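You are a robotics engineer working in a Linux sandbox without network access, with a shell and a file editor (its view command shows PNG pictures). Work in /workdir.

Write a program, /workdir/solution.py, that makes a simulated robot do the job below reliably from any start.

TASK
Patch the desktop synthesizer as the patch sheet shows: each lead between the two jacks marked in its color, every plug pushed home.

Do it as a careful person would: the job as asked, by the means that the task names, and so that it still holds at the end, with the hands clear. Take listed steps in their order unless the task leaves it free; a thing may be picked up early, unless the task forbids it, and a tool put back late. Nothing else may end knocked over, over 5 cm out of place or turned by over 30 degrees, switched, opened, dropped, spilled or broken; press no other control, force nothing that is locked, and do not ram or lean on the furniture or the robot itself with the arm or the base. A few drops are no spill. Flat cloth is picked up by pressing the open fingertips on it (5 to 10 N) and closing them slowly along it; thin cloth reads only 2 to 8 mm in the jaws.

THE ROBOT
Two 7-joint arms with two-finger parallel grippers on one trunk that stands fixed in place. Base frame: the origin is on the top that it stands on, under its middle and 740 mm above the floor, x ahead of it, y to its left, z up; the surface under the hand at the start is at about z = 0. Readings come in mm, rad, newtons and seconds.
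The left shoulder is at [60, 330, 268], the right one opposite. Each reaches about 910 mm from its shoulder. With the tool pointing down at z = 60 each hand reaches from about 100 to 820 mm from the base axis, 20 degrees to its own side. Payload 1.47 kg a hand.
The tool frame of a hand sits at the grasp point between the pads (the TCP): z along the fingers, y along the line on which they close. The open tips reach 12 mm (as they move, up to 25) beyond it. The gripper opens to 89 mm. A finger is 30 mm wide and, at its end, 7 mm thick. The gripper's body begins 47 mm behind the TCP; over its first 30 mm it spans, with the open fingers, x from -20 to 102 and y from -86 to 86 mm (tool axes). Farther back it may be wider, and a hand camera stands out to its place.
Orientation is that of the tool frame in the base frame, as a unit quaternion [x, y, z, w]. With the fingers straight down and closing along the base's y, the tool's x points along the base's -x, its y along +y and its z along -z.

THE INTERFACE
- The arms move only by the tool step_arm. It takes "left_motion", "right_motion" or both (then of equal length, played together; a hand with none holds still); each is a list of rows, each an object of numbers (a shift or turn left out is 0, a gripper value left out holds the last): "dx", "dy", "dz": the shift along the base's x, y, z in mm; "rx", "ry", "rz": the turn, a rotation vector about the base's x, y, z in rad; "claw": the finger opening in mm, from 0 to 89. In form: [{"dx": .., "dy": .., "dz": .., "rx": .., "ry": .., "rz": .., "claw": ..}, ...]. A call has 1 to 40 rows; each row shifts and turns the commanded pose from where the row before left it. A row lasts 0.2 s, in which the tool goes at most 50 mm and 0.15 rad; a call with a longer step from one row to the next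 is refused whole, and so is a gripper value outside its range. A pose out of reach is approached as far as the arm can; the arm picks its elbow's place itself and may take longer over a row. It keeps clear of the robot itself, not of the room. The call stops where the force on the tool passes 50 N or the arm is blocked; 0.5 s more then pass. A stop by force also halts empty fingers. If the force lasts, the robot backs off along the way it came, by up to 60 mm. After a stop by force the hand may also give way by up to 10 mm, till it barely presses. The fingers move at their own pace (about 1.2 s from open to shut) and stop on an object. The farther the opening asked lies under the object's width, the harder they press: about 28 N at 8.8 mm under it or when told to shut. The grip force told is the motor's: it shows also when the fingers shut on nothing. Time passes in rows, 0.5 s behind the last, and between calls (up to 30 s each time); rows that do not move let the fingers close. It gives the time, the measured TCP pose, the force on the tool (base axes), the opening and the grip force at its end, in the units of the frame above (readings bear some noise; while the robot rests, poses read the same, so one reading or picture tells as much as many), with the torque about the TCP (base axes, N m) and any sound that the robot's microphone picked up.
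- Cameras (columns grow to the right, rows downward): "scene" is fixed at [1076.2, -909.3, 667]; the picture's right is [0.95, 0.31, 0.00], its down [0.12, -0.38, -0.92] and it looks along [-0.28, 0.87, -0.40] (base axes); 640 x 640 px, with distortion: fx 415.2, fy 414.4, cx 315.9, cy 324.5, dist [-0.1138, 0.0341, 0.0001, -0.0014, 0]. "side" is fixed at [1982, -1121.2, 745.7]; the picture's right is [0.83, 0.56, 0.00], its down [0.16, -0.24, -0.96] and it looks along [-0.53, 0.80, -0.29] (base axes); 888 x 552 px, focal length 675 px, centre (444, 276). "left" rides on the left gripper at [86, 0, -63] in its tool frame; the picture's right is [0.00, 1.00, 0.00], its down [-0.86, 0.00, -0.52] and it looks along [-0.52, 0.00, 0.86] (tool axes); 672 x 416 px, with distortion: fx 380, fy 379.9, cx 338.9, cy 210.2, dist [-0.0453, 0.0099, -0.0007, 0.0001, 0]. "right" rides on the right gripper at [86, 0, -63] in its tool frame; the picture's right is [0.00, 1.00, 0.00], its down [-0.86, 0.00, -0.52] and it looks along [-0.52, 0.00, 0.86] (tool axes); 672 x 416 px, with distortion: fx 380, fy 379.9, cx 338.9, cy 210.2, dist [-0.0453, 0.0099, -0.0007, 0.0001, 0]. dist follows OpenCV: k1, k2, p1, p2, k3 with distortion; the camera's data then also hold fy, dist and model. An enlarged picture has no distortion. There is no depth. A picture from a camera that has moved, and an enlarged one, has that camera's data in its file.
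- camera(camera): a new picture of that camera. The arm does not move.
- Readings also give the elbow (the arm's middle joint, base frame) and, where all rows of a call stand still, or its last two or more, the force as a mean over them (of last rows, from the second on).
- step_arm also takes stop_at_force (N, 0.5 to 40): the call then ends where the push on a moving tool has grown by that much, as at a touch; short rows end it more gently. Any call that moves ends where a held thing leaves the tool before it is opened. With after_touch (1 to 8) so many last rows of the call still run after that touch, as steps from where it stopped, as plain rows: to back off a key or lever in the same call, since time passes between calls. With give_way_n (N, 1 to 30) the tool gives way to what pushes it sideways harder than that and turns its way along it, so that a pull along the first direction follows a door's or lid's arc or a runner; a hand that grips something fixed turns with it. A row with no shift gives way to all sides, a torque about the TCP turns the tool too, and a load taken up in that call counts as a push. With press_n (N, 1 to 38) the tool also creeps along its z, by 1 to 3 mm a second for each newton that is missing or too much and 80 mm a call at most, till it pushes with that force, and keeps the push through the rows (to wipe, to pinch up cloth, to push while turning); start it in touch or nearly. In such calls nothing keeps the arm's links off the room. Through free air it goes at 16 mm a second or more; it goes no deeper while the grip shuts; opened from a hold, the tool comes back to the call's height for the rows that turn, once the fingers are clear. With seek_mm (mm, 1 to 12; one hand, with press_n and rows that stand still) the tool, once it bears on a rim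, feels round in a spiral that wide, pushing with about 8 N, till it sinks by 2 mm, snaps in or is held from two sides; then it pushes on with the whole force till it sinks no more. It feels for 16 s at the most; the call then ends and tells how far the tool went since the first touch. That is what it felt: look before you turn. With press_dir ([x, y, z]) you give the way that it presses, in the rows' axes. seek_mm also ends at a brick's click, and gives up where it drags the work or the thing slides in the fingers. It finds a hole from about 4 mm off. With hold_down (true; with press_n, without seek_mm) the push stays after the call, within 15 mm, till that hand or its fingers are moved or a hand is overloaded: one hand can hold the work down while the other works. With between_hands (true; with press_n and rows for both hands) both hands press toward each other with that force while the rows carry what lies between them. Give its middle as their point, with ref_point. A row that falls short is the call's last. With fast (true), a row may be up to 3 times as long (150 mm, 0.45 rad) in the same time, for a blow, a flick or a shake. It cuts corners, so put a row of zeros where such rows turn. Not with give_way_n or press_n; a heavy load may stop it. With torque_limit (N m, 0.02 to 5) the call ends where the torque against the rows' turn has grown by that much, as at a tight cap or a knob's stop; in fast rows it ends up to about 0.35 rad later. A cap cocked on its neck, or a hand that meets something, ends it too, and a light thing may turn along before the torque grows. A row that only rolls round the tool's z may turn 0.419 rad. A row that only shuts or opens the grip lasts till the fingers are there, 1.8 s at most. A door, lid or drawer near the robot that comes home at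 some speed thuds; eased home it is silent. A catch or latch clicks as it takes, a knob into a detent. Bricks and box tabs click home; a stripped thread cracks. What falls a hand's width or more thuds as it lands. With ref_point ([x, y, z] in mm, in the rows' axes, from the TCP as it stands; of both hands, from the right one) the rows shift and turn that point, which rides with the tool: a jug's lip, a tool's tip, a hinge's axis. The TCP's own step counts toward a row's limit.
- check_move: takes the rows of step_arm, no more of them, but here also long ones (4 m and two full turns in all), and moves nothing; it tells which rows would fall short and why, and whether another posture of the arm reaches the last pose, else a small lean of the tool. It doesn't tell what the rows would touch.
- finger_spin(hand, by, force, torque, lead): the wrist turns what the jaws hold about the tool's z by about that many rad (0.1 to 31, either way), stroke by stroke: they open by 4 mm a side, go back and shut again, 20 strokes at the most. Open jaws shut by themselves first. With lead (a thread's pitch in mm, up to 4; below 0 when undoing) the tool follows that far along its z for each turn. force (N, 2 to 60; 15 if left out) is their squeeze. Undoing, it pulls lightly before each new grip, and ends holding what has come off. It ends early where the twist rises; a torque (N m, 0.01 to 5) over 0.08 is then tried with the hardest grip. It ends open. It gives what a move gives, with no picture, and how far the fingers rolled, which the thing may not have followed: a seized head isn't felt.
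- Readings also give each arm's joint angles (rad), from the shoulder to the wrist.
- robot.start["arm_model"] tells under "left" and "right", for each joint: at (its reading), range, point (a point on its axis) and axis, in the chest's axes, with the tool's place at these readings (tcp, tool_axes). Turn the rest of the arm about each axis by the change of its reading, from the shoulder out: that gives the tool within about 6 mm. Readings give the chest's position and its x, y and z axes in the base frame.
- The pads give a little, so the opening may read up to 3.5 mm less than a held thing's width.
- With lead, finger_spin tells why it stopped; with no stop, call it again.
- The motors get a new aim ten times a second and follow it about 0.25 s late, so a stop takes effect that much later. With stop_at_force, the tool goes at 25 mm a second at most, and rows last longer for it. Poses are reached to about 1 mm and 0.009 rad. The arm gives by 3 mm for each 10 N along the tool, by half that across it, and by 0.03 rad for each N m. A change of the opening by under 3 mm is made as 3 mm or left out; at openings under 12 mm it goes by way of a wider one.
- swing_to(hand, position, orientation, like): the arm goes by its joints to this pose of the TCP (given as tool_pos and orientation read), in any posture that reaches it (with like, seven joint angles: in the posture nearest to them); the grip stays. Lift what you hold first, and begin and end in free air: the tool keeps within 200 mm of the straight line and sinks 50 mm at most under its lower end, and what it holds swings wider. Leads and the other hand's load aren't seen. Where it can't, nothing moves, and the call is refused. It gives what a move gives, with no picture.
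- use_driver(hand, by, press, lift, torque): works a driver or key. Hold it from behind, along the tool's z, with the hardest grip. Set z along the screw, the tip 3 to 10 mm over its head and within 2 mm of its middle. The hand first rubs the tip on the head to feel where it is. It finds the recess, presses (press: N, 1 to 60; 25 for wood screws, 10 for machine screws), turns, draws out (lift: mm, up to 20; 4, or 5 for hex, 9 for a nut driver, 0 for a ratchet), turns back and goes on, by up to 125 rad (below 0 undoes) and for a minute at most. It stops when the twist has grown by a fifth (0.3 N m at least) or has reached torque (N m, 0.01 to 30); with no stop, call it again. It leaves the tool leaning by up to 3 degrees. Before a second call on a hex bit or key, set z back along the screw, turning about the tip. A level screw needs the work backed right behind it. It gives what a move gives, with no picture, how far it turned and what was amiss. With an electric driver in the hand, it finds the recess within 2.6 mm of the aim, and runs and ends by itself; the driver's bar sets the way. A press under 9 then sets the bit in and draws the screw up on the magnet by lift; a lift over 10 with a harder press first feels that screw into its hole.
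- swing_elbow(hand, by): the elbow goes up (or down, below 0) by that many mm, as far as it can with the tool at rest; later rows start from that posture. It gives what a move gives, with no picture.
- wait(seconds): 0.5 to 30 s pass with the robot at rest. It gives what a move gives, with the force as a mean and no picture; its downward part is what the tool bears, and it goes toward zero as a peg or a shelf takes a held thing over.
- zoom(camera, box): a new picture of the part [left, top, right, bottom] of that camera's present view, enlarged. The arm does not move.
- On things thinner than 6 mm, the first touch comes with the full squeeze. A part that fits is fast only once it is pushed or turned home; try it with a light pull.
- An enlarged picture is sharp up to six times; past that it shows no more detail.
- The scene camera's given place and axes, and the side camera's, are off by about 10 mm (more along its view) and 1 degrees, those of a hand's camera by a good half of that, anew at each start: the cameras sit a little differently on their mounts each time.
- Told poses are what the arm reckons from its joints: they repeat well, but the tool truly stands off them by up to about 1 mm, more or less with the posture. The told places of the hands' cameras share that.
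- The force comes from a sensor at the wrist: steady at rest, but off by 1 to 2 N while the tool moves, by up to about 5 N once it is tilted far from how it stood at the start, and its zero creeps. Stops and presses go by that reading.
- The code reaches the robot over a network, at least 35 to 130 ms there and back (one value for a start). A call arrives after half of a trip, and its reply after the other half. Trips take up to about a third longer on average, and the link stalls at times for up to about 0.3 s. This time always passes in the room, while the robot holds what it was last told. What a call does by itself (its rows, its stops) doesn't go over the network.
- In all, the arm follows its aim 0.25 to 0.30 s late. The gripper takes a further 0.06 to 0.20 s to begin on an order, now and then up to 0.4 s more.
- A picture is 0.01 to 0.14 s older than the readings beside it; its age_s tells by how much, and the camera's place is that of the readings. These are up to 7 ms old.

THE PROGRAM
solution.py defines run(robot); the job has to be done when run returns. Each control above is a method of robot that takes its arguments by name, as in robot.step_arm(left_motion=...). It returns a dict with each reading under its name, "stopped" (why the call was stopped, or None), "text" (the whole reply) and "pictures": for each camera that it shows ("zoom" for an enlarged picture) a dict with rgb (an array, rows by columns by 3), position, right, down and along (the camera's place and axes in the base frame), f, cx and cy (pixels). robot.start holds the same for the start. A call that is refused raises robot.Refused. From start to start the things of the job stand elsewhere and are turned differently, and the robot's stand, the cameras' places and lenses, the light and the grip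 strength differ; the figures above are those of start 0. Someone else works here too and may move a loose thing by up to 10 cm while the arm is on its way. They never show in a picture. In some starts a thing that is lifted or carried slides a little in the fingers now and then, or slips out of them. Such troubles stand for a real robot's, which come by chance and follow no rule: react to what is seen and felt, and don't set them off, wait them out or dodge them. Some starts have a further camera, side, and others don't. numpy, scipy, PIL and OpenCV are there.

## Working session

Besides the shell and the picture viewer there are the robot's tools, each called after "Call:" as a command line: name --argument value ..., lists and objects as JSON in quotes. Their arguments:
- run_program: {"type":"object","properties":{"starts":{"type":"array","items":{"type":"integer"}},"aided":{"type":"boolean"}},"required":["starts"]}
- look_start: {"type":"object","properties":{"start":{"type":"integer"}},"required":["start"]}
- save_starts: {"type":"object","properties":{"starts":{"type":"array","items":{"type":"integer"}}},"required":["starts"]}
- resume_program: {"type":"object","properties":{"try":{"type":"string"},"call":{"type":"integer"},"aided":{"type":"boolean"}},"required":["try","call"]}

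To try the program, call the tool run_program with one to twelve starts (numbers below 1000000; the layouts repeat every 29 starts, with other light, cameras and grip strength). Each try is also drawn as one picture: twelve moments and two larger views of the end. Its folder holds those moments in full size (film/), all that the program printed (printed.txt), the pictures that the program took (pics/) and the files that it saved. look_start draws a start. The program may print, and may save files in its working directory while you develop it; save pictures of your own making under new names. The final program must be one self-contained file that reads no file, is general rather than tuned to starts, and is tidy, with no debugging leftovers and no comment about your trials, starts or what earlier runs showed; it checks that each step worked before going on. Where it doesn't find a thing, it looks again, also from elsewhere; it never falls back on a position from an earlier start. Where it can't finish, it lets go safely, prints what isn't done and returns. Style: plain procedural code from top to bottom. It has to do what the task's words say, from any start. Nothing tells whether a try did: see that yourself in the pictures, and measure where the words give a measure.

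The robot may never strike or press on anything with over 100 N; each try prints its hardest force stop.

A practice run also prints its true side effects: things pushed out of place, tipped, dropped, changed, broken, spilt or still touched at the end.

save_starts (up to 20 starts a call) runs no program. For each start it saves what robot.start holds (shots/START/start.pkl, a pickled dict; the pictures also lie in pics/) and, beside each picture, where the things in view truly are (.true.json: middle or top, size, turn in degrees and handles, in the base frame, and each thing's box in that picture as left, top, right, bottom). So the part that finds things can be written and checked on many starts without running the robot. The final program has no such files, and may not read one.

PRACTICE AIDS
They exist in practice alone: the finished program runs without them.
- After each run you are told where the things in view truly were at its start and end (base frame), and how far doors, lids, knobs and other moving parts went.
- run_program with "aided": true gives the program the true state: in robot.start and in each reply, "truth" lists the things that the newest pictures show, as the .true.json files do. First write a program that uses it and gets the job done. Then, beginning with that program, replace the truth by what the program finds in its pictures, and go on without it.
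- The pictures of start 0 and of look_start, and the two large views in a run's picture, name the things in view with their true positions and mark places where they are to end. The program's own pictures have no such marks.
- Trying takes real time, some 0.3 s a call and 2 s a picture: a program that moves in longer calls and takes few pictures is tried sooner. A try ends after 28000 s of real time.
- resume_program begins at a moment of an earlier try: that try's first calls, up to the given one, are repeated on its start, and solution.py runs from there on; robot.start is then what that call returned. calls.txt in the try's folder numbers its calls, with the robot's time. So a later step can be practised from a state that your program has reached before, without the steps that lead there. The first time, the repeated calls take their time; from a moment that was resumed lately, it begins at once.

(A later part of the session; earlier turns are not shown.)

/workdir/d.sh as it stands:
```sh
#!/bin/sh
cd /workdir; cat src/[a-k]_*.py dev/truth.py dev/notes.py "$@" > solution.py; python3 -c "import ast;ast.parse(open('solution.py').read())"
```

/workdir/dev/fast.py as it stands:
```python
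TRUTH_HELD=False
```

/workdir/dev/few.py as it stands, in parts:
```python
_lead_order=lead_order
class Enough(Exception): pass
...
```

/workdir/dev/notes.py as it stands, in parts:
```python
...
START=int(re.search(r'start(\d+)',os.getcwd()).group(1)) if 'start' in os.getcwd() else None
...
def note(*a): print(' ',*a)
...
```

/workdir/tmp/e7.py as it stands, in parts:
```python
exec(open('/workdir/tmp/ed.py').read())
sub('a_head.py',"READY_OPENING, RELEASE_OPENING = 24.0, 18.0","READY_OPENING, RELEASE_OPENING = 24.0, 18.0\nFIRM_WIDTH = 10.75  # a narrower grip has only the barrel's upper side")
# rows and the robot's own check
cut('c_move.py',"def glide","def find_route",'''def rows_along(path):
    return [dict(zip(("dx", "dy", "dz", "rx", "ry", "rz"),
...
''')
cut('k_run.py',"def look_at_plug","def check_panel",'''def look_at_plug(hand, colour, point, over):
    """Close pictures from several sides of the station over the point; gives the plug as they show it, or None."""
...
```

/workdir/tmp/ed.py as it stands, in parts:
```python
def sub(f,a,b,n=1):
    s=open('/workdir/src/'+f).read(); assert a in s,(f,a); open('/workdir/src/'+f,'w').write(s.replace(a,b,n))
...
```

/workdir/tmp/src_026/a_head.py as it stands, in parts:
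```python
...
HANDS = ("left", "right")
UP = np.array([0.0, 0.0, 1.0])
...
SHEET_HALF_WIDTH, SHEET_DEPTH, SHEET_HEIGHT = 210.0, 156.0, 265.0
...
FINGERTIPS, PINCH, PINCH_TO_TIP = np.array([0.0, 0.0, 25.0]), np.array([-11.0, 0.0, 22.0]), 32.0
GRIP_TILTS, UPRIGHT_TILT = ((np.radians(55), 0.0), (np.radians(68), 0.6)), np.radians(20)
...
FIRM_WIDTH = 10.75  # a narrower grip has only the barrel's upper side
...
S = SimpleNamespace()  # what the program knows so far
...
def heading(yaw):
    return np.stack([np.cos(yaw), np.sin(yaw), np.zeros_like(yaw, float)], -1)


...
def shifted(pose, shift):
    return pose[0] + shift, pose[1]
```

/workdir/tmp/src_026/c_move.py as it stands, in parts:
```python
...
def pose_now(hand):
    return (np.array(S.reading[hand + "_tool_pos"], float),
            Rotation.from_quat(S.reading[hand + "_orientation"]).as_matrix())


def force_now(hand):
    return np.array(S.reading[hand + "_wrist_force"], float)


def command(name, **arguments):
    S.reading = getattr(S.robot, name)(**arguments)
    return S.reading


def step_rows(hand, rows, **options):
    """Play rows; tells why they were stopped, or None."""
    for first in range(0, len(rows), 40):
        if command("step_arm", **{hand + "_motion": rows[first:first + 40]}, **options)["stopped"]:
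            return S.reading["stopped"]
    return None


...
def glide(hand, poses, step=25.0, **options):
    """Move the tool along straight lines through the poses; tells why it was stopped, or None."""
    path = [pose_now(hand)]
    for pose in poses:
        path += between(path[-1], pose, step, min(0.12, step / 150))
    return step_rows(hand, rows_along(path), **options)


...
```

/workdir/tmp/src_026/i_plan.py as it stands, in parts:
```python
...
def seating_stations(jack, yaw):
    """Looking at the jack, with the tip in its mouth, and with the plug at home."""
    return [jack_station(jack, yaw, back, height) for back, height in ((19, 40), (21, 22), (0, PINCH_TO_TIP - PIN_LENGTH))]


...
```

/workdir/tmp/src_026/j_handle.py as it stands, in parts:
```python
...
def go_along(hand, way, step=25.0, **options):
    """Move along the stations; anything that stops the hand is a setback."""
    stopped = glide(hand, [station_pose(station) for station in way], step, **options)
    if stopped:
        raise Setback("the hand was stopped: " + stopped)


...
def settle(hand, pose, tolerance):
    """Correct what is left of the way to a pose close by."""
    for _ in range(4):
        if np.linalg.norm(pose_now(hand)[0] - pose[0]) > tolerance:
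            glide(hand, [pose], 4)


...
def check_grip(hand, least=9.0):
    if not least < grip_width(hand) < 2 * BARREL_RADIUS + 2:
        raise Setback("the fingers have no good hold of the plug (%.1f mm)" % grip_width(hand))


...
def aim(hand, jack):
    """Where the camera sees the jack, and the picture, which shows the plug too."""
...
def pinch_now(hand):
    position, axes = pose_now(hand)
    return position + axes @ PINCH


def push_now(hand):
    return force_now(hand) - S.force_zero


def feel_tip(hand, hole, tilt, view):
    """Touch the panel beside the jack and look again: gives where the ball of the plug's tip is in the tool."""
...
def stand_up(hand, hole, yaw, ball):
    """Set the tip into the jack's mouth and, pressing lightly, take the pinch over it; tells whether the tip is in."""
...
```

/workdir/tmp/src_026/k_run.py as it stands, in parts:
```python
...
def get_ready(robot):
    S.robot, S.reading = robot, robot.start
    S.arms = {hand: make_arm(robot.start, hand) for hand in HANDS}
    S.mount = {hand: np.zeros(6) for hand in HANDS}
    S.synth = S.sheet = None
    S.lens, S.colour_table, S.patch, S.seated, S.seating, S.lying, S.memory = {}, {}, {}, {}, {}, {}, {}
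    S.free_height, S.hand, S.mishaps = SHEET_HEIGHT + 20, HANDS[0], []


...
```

```bash
cd /workdir && cp -r src tmp/src_026b && python3 - <<'E'
exec(open('tmp/ed.py').read())
sub('c_move.py','''    S.reading = getattr(S.robot, name)(**arguments)
    return S.reading''','''    S.reading = getattr(S.robot, name)(**arguments)
    S.heard |= {sound for sound in ("snap", "pop", "thud") if sound in S.reading["text"].partition("heard")[2]}
    return S.reading''')
sub('k_run.py','S.free_height, S.hand, S.mishaps = SHEET_HEIGHT + 20, HANDS[0], []','S.free_height, S.hand, S.mishaps, S.heard = SHEET_HEIGHT + 20, HANDS[0], [], set()')
E
cat > dev/i1.py <<'E'

def rel(hand,hole,yaw):
    A=np.c_[heading(yaw),pose_now(hand)[1][:,1],UP]; return (pinch_now(hand)-hole)@A, push_now(hand)@A
def stiff(hand):
    glide(hand,[shifted(pose_now(hand),(0.55*max(push_now(hand)[2],0)+0.5)*UP)],3)
    pose=pose_now(hand); side=pose[1][:,1]; out=[]; z=push_now(hand)[2]
    for d in(3,-6,3):
        step_rows(hand,[dict(dx=d*side[0]/2,dy=d*side[1]/2)]*2); out+=[push_now(hand)@side,(pose_now(hand)[0]-pose[0])@side]
    note('stiff fz %.1f'%z,np.array(out[::2]),np.array(out[1::2]))
def rock(hand,hole,yaw,L):
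    A=np.c_[heading(yaw),pose_now(hand)[1][:,1],UP]; out=[]
    for k,d in enumerate(((0,0),(-4,0),(4,3),(4,-3),(-4,-3),(0,3))):
        s=(A[:,:2]@d+(0.8*push_now(hand) if k==0 else 0))/2
        step_rows(hand,2*[dict(dx=s[0],dy=s[1])]+2*[{}],press_n=5.,press_dir=[0,0,-1])
        p,f=rel(hand,hole,yaw); out.append('%s %s s%.1f'%(p[:2],f,L+1.75-p[2]))
        if L+1.75-p[2]>4.5: break
    note('rock',' | '.join(out))
def push_in(plan):
    hand,yaw=plan.taking.hand,plan.yaw; ahead=heading(yaw)
    offs=[(0,0),(0,1),(0,-1.5),(0,2),(2,0),(-3,0),(0,-2.5),(0,1.5),(3.5,0),(0,-1)]
    offs=offs[:1]+list(np.roll(offs[1:],3*(START%3),0))
    for k,o in enumerate(offs[:8]):
        go_along(hand,seating_stations(plan.jack,yaw)[:1],5,stop_at_force=6)
        check_grip(hand,FIRM_WIDTH-.5)
        hole,view=aim(hand,plan.jack); S.force_zero=force_now(hand)
        ball=feel_tip(hand,hole,S.tilt,view); L=np.linalg.norm(ball-PINCH); axes=pose_now(hand)[1]
        h2=hole+o[0]*ahead+o[1]*axes[:,1]
        note('TRIAL',o,'tilt %d L %.1f'%(np.degrees(np.arctan2(*(ball-PINCH)[[0,2]])),L))
        stand_up(hand,h2,yaw,ball); rock(hand,hole,yaw,L); stiff(hand)
        glide(hand,[shifted(pose_now(hand),16*UP)],5); S.tilt=UPRIGHT_TILT
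        if k==0:
            go_along(hand,seating_stations(plan.jack,yaw)[:1],5,stop_at_force=6)
            hole,view=aim(hand,plan.jack); S.force_zero=force_now(hand); ball=feel_tip(hand,hole,S.tilt,view); axes=pose_now(hand)[1]
            note('UPRIGHT tilt %d L %.1f'%(np.degrees(np.arctan2(*(ball-PINCH)[[0,2]])),np.linalg.norm(ball-PINCH)))
            glide(hand,[shifted(pose_now(hand),5*UP)],5); out=[]
            for x in (-6,-4,-3,-2,-1,0,1,2,3,4):
                d=x*(ahead if START%2 else axes[:,1]); P=(hole+d+(1.75+4.5)*UP-axes@ball,axes)
                glide(hand,[P],5); settle(hand,P,.4); b0=pose_now(hand)[0]+axes@ball-hole
                step_rows(hand,[{}]*9,press_n=2.7,press_dir=[0,0,-1]); b=pose_now(hand)[0]+axes@ball-hole
                out.append('%.1f,%.1f:%.1f'%(b0@ahead,b0@axes[:,1],b[2]-1.75))
                glide(hand,[shifted(pose_now(hand),(7-b[2]+1.75)*UP)],5)
            note('SCAN',' '.join(out))
        # tilt the plug again: tip in the mouth, pinch back
        go_along(hand,seating_stations(plan.jack,yaw)[:1],5,stop_at_force=6); axes=pose_now(hand)[1]
        P=(hole-8*ahead+(L+4)*UP-axes@PINCH,axes); glide(hand,[P],5)
        step_rows(hand,[{}]*8,press_n=5.,press_dir=[0,0,-1])
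        for i in range(12):
            if (pinch_now(hand)-hole)[2]<(26.5 if k%2 else 23.5): break
            step_rows(hand,[dict(dx=-ahead[0],dy=-ahead[1])]*3,press_n=9.,press_dir=[0,0,-1])
        p,f=rel(hand,hole,yaw); S.tilt=UPRIGHT_TILT+np.arccos(np.clip((p[2]-1.75)/L,0,1)); note('retilt',i,p,f)
        glide(hand,[shifted(pose_now(hand),14*UP)],5)
    raise Enough()
def put_down(hand,colour): raise Enough()
def lead_order(): return ['red']+[c for c in S.patch if c!='red'] if START%29 in (0,2,5,7,10,11,14,16) else _lead_order()
NLEADS=8; TMAX=900
E
./d.sh dev/few.py dev/fast.py dev/i1.py
```

```text
(no output)
```

Call:
run_program --starts '[0,2,5,7,10,11]' --aided true

```text
start 0: the program ran to its end; ended at 617 s after 470 calls; force stops 0; side effects: skiff lead red b is still touched; picture: runs/029_start0/film.png
truly, at the start (base frame, mm): red mini lead middle [489.0, -176.0, 11.0]; red mini plug middle [643.0, -178.0, 14.0], turned -93.0 degrees; red mini plug middle [336.0, -174.0, 14.0], turned 87.0 degrees; orange mini lead middle [488.0, -240.0, 11.0]; orange mini plug middle [642.0, -242.0, 14.0], turned -93.0 degrees; orange mini plug middle [335.0, -238.0, 14.0], turned 87.0 degrees; yellow mini lead middle [481.0, 430.0, 11.0]; yellow mini plug middle [635.0, 426.0, 14.0], turned -94.0 degrees; yellow mini plug middle [328.0, 434.0, 14.0], turned 86.0 degrees; green mini lead middle [489.0, -208.0, 11.0]; green mini plug middle [642.0, -210.0, 14.0], turned -93.0 degrees; green mini plug middle [335.0, -206.0, 14.0], turned 87.0 degrees; blue mini lead middle [483.0, 494.0, 11.0]; blue mini plug middle [636.0, 490.0, 14.0], turned -94.0 degrees; purple mini lead middle [490.0, -144.0, 11.0]; purple mini plug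 middle [643.0, -146.0, 14.0], turned -93.0 degrees
truly, at the end (base frame, mm): red mini lead middle [518.0, -8.0, 84.0]; red mini plug middle [573.0, 107.0, 8.0], turned -150.0 degrees; red mini plug middle [462.0, -81.0, 83.0], turned 49.0 degrees; orange mini lead middle [488.0, -240.0, 11.0]; orange mini plug middle [642.0, -242.0, 14.0], turned -93.0 degrees; orange mini plug middle [335.0, -238.0, 14.0], turned 87.0 degrees; yellow mini lead middle [481.0, 430.0, 11.0]; yellow mini plug middle [635.0, 426.0, 14.0], turned -94.0 degrees; yellow mini plug middle [328.0, 434.0, 14.0], turned 86.0 degrees; green mini lead middle [489.0, -208.0, 11.0]; green mini plug middle [642.0, -210.0, 14.0], turned -93.0 degrees; green mini plug middle [335.0, -206.0, 14.0], turned 87.0 degrees; blue mini lead middle [483.0, 494.0, 11.0]; blue mini plug middle [636.0, 490.0, 14.0], turned -94.0 degrees; purple mini lead middle [490.0, -144.0, 11.0]; purple mini plug middle [643.0, -146.0, 14.0], turned -93.0 degrees

start 2: the program ran to its end; ended at 684 s after 515 calls; force stops 0; side effects: skiff lead red a is still touched; picture: runs/029_start2/film.png
truly, at the start (base frame, mm): red mini lead middle [507.0, -374.0, 11.0]; red mini plug middle [660.0, -372.0, 14.0], turned -92.0 degrees; red mini plug middle [353.0, -376.0, 14.0], turned 88.0 degrees; orange mini lead middle [508.0, -438.0, 11.0]; orange mini plug middle [661.0, -436.0, 14.0], turned -92.0 degrees; orange mini plug middle [354.0, -440.0, 14.0], turned 88.0 degrees; yellow mini lead middle [485.0, 234.0, 11.0]; yellow mini plug middle [638.0, 234.0, 14.0], turned -92.0 degrees; green mini lead middle [507.0, -406.0, 11.0]; green mini plug middle [661.0, -404.0, 14.0],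 turned -92.0 degrees; green mini plug middle [354.0, -408.0, 14.0], turned 88.0 degrees; blue mini lead middle [485.0, 298.0, 11.0]; blue mini plug middle [638.0, 298.0, 14.0], turned -92.0 degrees; purple mini lead middle [506.0, -342.0, 11.0]; purple mini plug middle [660.0, -340.0, 14.0], turned -92.0 degrees; purple mini plug middle [353.0, -344.0, 14.0], turned 88.0 degrees
truly, at the end (base frame, mm): red mini lead middle [546.0, -146.0, 79.0]; red mini plug middle [507.0, -232.0, 81.0], turned 56.0 degrees; red mini plug middle [593.0, -23.0, 7.0], turned -109.0 degrees; orange mini lead middle [508.0, -438.0, 11.0]; orange mini plug middle [661.0, -436.0, 14.0], turned -91.0 degrees; orange mini plug middle [354.0, -440.0, 14.0], turned 88.0 degrees; yellow mini lead middle [485.0, 234.0, 11.0]; yellow mini plug middle [638.0, 234.0, 14.0], turned -92.0 degrees; yellow mini plug middle [332.0, 234.0, 14.0], turned 88.0 degrees; green mini lead middle [507.0, -406.0, 11.0]; green mini plug middle [661.0, -404.0, 14.0], turned -92.0 degrees; green mini plug middle [354.0, -408.0, 14.0], turned 88.0 degrees; blue mini lead middle [485.0, 298.0, 11.0]; blue mini plug middle [638.0, 298.0, 14.0], turned -92.0 degrees; blue mini plug middle [332.0, 298.0, 14.0], turned 88.0 degrees; purple mini lead middle [506.0, -342.0, 11.0]

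start 5: the program ran to its end; ended at 653 s after 490 calls; force stops 0; side effects: skiff lead red b is still touched; picture: runs/029_start5/film.png
truly, at the start (base frame, mm): red mini lead middle [483.0, -295.0, 11.0]; red mini plug middle [637.0, -297.0, 14.0], turned -93.0 degrees; red mini plug middle [330.0, -294.0, 14.0], turned 87.0 degrees; orange mini lead middle [482.0, -359.0, 11.0]; orange mini plug middle [636.0, -361.0, 14.0], turned -93.0 degrees; orange mini plug middle [329.0, -358.0, 14.0], turned 87.0 degrees; yellow mini lead middle [485.0, 334.0, 11.0]; yellow mini plug middle [638.0, 334.0, 14.0], turned -92.0 degrees; yellow mini plug middle [332.0, 334.0, 14.0], turned 88.0 degrees; green mini lead middle [483.0, -327.0, 11.0]; green mini plug middle [636.0, -329.0, 14.0], turned -93.0 degrees; green mini plug middle [329.0, -326.0, 14.0], turned 87.0 degrees; blue mini lead middle [485.0, 398.0, 11.0]; blue mini plug middle [638.0, 398.0, 14.0], turned -92.0 degrees; blue mini plug middle [332.0, 398.0, 14.0], turned 88.0 degrees; purple mini lead middle [484.0, -263.0, 11.0]
truly, at the end (base frame, mm): red mini lead middle [491.0, -87.0, 84.0]; red mini plug middle [571.0, 10.0, 8.0], turned -84.0 degrees; red mini plug middle [460.0, -168.0, 83.0], turned 88.0 degrees; orange mini lead middle [482.0, -359.0, 11.0]; orange mini plug middle [636.0, -361.0, 14.0], turned -93.0 degrees; orange mini plug middle [329.0, -358.0, 14.0], turned 87.0 degrees; yellow mini lead middle [485.0, 334.0, 11.0]; yellow mini plug middle [638.0, 334.0, 14.0], turned -92.0 degrees; yellow mini plug middle [332.0, 334.0, 14.0], turned 88.0 degrees; green mini lead middle [483.0, -327.0, 11.0]; green mini plug middle [636.0, -329.0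, 14.0], turned -93.0 degrees; green mini plug middle [329.0, -326.0, 14.0], turned 87.0 degrees; blue mini lead middle [485.0, 398.0, 11.0]; blue mini plug middle [638.0, 398.0, 14.0], turned -92.0 degrees; blue mini plug middle [332.0, 398.0, 14.0], turned 88.0 degrees; purple mini lead middle [484.0, -263.0, 11.0]

start 7: the program ran to its end; ended at 633 s after 483 calls; force stops 0; side effects: skiff lead red b is still touched; picture: runs/029_start7/film.png
truly, at the start (base frame, mm): red mini lead middle [485.0, -274.0, 11.0]; red mini plug middle [638.0, -274.0, 14.0], turned -93.0 degrees; red mini plug middle [332.0, -274.0, 14.0], turned 87.0 degrees; orange mini lead middle [485.0, -338.0, 11.0]; orange mini plug middle [638.0, -338.0, 14.0], turned -92.0 degrees; orange mini plug middle [332.0, -338.0, 14.0], turned 88.0 degrees; yellow mini lead middle [485.0, 334.0, 11.0]; yellow mini plug middle [638.0, 334.0, 14.0], turned -92.0 degrees; yellow mini plug middle [332.0, 334.0, 14.0], turned 88.0 degrees; green mini lead middle [485.0, -306.0, 11.0]; green mini plug middle [638.0, -306.0, 14.0], turned -93.0 degrees; green mini plug middle [332.0, -306.0, 14.0], turned 87.0 degrees; blue mini lead middle [485.0, 398.0, 11.0]; blue mini plug middle [638.0, 398.0, 14.0], turned -92.0 degrees; blue mini plug middle [332.0, 398.0, 14.0], turned 88.0 degrees; purple mini lead middle [485.0, -242.0, 11.0]
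truly, at the end (base frame, mm): red mini lead middle [518.0, -64.0, 57.0]; red mini plug middle [621.0, 31.0, 7.0], turned -68.0 degrees; red mini plug middle [460.0, -169.0, 79.0], turned 80.0 degrees; orange mini lead middle [485.0, -338.0, 11.0]; orange mini plug middle [638.0, -338.0, 14.0], turned -92.0 degrees; orange mini plug middle [332.0, -338.0, 14.0], turned 88.0 degrees; yellow mini lead middle [485.0, 334.0, 11.0]; yellow mini plug middle [638.0, 334.0, 14.0], turned -92.0 degrees; yellow mini plug middle [332.0, 334.0, 14.0], turned 88.0 degrees; green mini lead middle [485.0, -306.0, 11.0]; green mini plug middle [638.0, -306.0, 14.0], turned -92.0 degrees; green mini plug middle [331.0, -306.0, 14.0], turned 88.0 degrees; blue mini lead middle [485.0, 398.0, 11.0]; blue mini plug middle [638.0, 398.0, 14.0], turned -92.0 degrees; blue mini plug middle [332.0, 398.0, 14.0], turned 88.0 degrees; purple mini lead middle [485.0, -242.0, 11.0]

start 10: the program ran to its end; ended at 594 s after 418 calls; force stops 0; side effects: none; picture: runs/029_start10/film.png
truly, at the start (base frame, mm): red mini lead middle [481.0, -289.0, 11.0]; red mini plug middle [634.0, -287.0, 14.0], turned -92.0 degrees; red mini plug middle [327.0, -290.0, 14.0], turned 88.0 degrees; orange mini lead middle [481.0, -353.0, 11.0]; orange mini plug middle [635.0, -351.0, 14.0], turned -92.0 degrees; orange mini plug middle [328.0, -354.0, 14.0], turned 88.0 degrees; yellow mini lead middle [485.0, 334.0, 11.0]; yellow mini plug middle [638.0, 334.0, 14.0], turned -92.0 degrees; yellow mini plug middle [332.0, 334.0, 14.0], turned 88.0 degrees; green mini lead middle [481.0, -321.0, 11.0]; green mini plug middle [635.0, -319.0, 14.0], turned -92.0 degrees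; green mini plug middle [328.0, -322.0, 14.0], turned 88.0 degrees; blue mini lead middle [485.0, 398.0, 11.0]; blue mini plug middle [638.0, 398.0, 14.0], turned -92.0 degrees; blue mini plug middle [332.0, 398.0, 14.0], turned 88.0 degrees; purple mini lead middle [481.0, -257.0, 11.0]
truly, at the end (base frame, mm): red mini lead middle [570.0, -38.0, 18.0]; red mini plug middle [621.0, 102.0, 6.0], turned 153.0 degrees; red mini plug middle [518.0, -163.0, 56.0], turned 126.0 degrees; orange mini lead middle [481.0, -353.0, 11.0]; orange mini plug middle [635.0, -351.0, 14.0], turned -92.0 degrees; orange mini plug middle [328.0, -354.0, 14.0], turned 88.0 degrees; yellow mini lead middle [485.0, 334.0, 11.0]; yellow mini plug middle [638.0, 334.0, 14.0], turned -92.0 degrees; yellow mini plug middle [332.0, 334.0, 14.0], turned 88.0 degrees; green mini lead middle [481.0, -321.0, 11.0]; green mini plug middle [635.0, -319.0, 14.0], turned -92.0 degrees; green mini plug middle [328.0, -322.0, 14.0], turned 88.0 degrees; blue mini lead middle [485.0, 398.0, 11.0]; blue mini plug middle [638.0, 398.0, 14.0], turned -92.0 degrees; blue mini plug middle [332.0, 398.0, 14.0], turned 88.0 degrees; purple mini lead middle [481.0, -257.0, 11.0]

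start 11: the program ran to its end; ended at 638 s after 438 calls; force stops 0; side effects: skiff lead red b is still touched; picture: runs/029_start11/film.png
truly, at the start (base frame, mm): red mini lead middle [497.0, -279.0, 11.0]; red mini plug middle [650.0, -279.0, 14.0], turned -93.0 degrees; red mini plug middle [343.0, -279.0, 14.0], turned 87.0 degrees; orange mini lead middle [497.0, -343.0, 11.0]; orange mini plug middle [650.0, -343.0, 14.0], turned -92.0 degrees; orange mini plug middle [343.0, -343.0, 14.0], turned 88.0 degrees; yellow mini lead middle [485.0, 335.0, 11.0]; yellow mini plug middle [639.0, 341.0, 14.0], turned -90.0 degrees; yellow mini plug middle [332.0, 330.0, 14.0], turned 90.0 degrees; green mini lead middle [497.0, -311.0, 11.0]; green mini plug middle [650.0, -311.0, 14.0], turned -93.0 degrees; green mini plug middle [343.0, -311.0, 14.0], turned 87.0 degrees; blue mini lead middle [483.0, 399.0, 11.0]; blue mini plug middle [636.0, 405.0, 14.0], turned -90.0 degrees; blue mini plug middle [330.0, 394.0, 14.0], turned 90.0 degrees; purple mini lead middle [497.0, -247.0, 11.0]
truly, at the end (base frame, mm): red mini lead middle [575.0, -33.0, 27.0]; red mini plug middle [620.0, 105.0, 6.0], turned -40.0 degrees; red mini plug middle [511.0, -148.0, 60.0], turned 55.0 degrees; orange mini lead middle [497.0, -343.0, 11.0]; orange mini plug middle [650.0, -343.0, 14.0], turned -92.0 degrees; orange mini plug middle [343.0, -343.0, 14.0], turned 88.0 degrees; yellow mini lead middle [485.0, 335.0, 11.0]; yellow mini plug middle [639.0, 341.0, 14.0], turned -90.0 degrees; yellow mini plug middle [332.0, 330.0, 14.0], turned 90.0 degrees; green mini lead middle [497.0, -311.0, 11.0]; green mini plug middle [650.0, -311.0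, 14.0], turned -92.0 degrees; green mini plug middle [343.0, -311.0, 14.0], turned 88.0 degrees; blue mini lead middle [483.0, 399.0, 11.0]; blue mini plug middle [636.0, 405.0, 14.0], turned -90.0 degrees; blue mini plug middle [330.0, 394.0, 14.0], turned 90.0 degrees; purple mini lead middle [497.0, -247.0, 11.0]
```

```bash
cd /workdir; ls -d runs/029*; for d in runs/029*; do stat -c '%n %w %y' $d/log.txt | cut -c1-110; tail -1 $d/log.txt | cut -c1-100; done
```

```text
runs/029_start0
runs/029_start10
runs/029_start11
runs/029_start2
runs/029_start5
runs/029_start7
runs/029_start0/log.txt 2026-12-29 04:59:42.556347349 +0000 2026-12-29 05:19:26.689454090 +0000
 617.1 enough
runs/029_start10/log.txt 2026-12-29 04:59:43.372347388 +0000 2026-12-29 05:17:05.364343770 +0000
 593.6 enough
runs/029_start11/log.txt 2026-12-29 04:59:43.232347381 +0000 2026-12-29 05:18:57.794671654 +0000
 637.5 enough
runs/029_start2/log.txt 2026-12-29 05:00:07.524348543 +0000 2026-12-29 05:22:05.116971895 +0000
 684.4 enough
runs/029_start5/log.txt 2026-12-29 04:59:41.888347317 +0000 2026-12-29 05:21:35.109884602 +0000
 652.6 enough
runs/029_start7/log.txt 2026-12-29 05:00:03.120348332 +0000 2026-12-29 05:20:20.123997094 +0000
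 633.2 enough
```

```bash
cd /workdir && ls runs | tail -20 && wc -l src/* && cat dev/i1.py
```

```text
022_start5
022_start7
023_start1
023_start4
023_start5
024_start1
024_start4
025_start1
025_start4
026_start30
026_start31
026_start33
027_start31
028_start31
029_start0
029_start10
029_start11
029_start2
029_start5
029_start7
  137 src/a_head.py
  154 src/b_arm.py
  153 src/c_move.py
   86 src/d_cam.py
  114 src/e_synth.py
   74 src/f_sheet.py
   94 src/g_survey.py
  175 src/h_plug.py
  494 src/i_plan.py
  234 src/j_handle.py
  235 src/k_run.py
    9 src/setup_dev.py
 1959 total

def rel(hand,hole,yaw):
    A=np.c_[heading(yaw),pose_now(hand)[1][:,1],UP]; return (pinch_now(hand)-hole)@A, push_now(hand)@A
def stiff(hand):
    glide(hand,[shifted(pose_now(hand),(0.55*max(push_now(hand)[2],0)+0.5)*UP)],3)
    pose=pose_now(hand); side=pose[1][:,1]; out=[]; z=push_now(hand)[2]
    for d in(3,-6,3):
        step_rows(hand,[dict(dx=d*side[0]/2,dy=d*side[1]/2)]*2); out+=[push_now(hand)@side,(pose_now(hand)[0]-pose[0])@side]
    note('stiff fz %.1f'%z,np.array(out[::2]),np.array(out[1::2]))
def rock(hand,hole,yaw,L):
    A=np.c_[heading(yaw),pose_now(hand)[1][:,1],UP]; out=[]
    for k,d in enumerate(((0,0),(-4,0),(4,3),(4,-3),(-4,-3),(0,3))):
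        s=(A[:,:2]@d+(0.8*push_now(hand) if k==0 else 0))/2
        step_rows(hand,2*[dict(dx=s[0],dy=s[1])]+2*[{}],press_n=5.,press_dir=[0,0,-1])
        p,f=rel(hand,hole,yaw); out.append('%s %s s%.1f'%(p[:2],f,L+1.75-p[2]))
        if L+1.75-p[2]>4.5: break
    note('rock',' | '.join(out))
def push_in(plan):
    hand,yaw=plan.taking.hand,plan.yaw; ahead=heading(yaw)
    offs=[(0,0),(0,1),(0,-1.5),(0,2),(2,0),(-3,0),(0,-2.5),(0,1.5),(3.5,0),(0,-1)]
    offs=offs[:1]+list(np.roll(offs[1:],3*(START%3),0))
    for k,o in enumerate(offs[:8]):
        go_along(hand,seating_stations(plan.jack,yaw)[:1],5,stop_at_force=6)
        check_grip(hand,FIRM_WIDTH-.5)
        hole,view=aim(hand,plan.jack); S.force_zero=force_now(hand)
        ball=feel_tip(hand,hole,S.tilt,view); L=np.linalg.norm(ball-PINCH); axes=pose_now(hand)[1]
        h2=hole+o[0]*ahead+o[1]*axes[:,1]
        note('TRIAL',o,'tilt %d L %.1f'%(np.degrees(np.arctan2(*(ball-PINCH)[[0,2]])),L))
        stand_up(hand,h2,yaw,ball); rock(hand,hole,yaw,L); stiff(hand)
        glide(hand,[shifted(pose_now(hand),16*UP)],5); S.tilt=UPRIGHT_TILT
        if k==0:
            go_along(hand,seating_stations(plan.jack,yaw)[:1],5,stop_at_force=6)
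            hole,view=aim(hand,plan.jack); S.force_zero=force_now(hand); ball=feel_tip(hand,hole,S.tilt,view); axes=pose_now(hand)[1]
            note('UPRIGHT tilt %d L %.1f'%(np.degrees(np.arctan2(*(ball-PINCH)[[0,2]])),np.linalg.norm(ball-PINCH)))
            glide(hand,[shifted(pose_now(hand),5*UP)],5); out=[]
            for x in (-6,-4,-3,-2,-1,0,1,2,3,4):
                d=x*(ahead if START%2 else axes[:,1]); P=(hole+d+(1.75+4.5)*UP-axes@ball,axes)
                glide(hand,[P],5); settle(hand,P,.4); b0=pose_now(hand)[0]+axes@ball-hole
                step_rows(hand,[{}]*9,press_n=2.7,press_dir=[0,0,-1]); b=pose_now(hand)[0]+axes@ball-hole
                out.append('%.1f,%.1f:%.1f'%(b0@ahead,b0@axes[:,1],b[2]-1.75))
                glide(hand,[shifted(pose_now(hand),(7-b[2]+1.75)*UP)],5)
            note('SCAN',' '.join(out))
        # tilt the plug again: tip in the mouth, pinch back
        go_along(hand,seating_stations(plan.jack,yaw)[:1],5,stop_at_force=6); axes=pose_now(hand)[1]
        P=(hole-8*ahead+(L+4)*UP-axes@PINCH,axes); glide(hand,[P],5)
        step_rows(hand,[{}]*8,press_n=5.,press_dir=[0,0,-1])
        for i in range(12):
            if (pinch_now(hand)-hole)[2]<(26.5 if k%2 else 23.5): break
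            step_rows(hand,[dict(dx=-ahead[0],dy=-ahead[1])]*3,press_n=9.,press_dir=[0,0,-1])
        p,f=rel(hand,hole,yaw); S.tilt=UPRIGHT_TILT+np.arccos(np.clip((p[2]-1.75)/L,0,1)); note('retilt',i,p,f)
        glide(hand,[shifted(pose_now(hand),14*UP)],5)
    raise Enough()
def put_down(hand,colour): raise Enough()
def lead_order(): return ['red']+[c for c in S.patch if c!='red'] if START%29 in (0,2,5,7,10,11,14,16) else _lead_order()
NLEADS=8; TMAX=900
```

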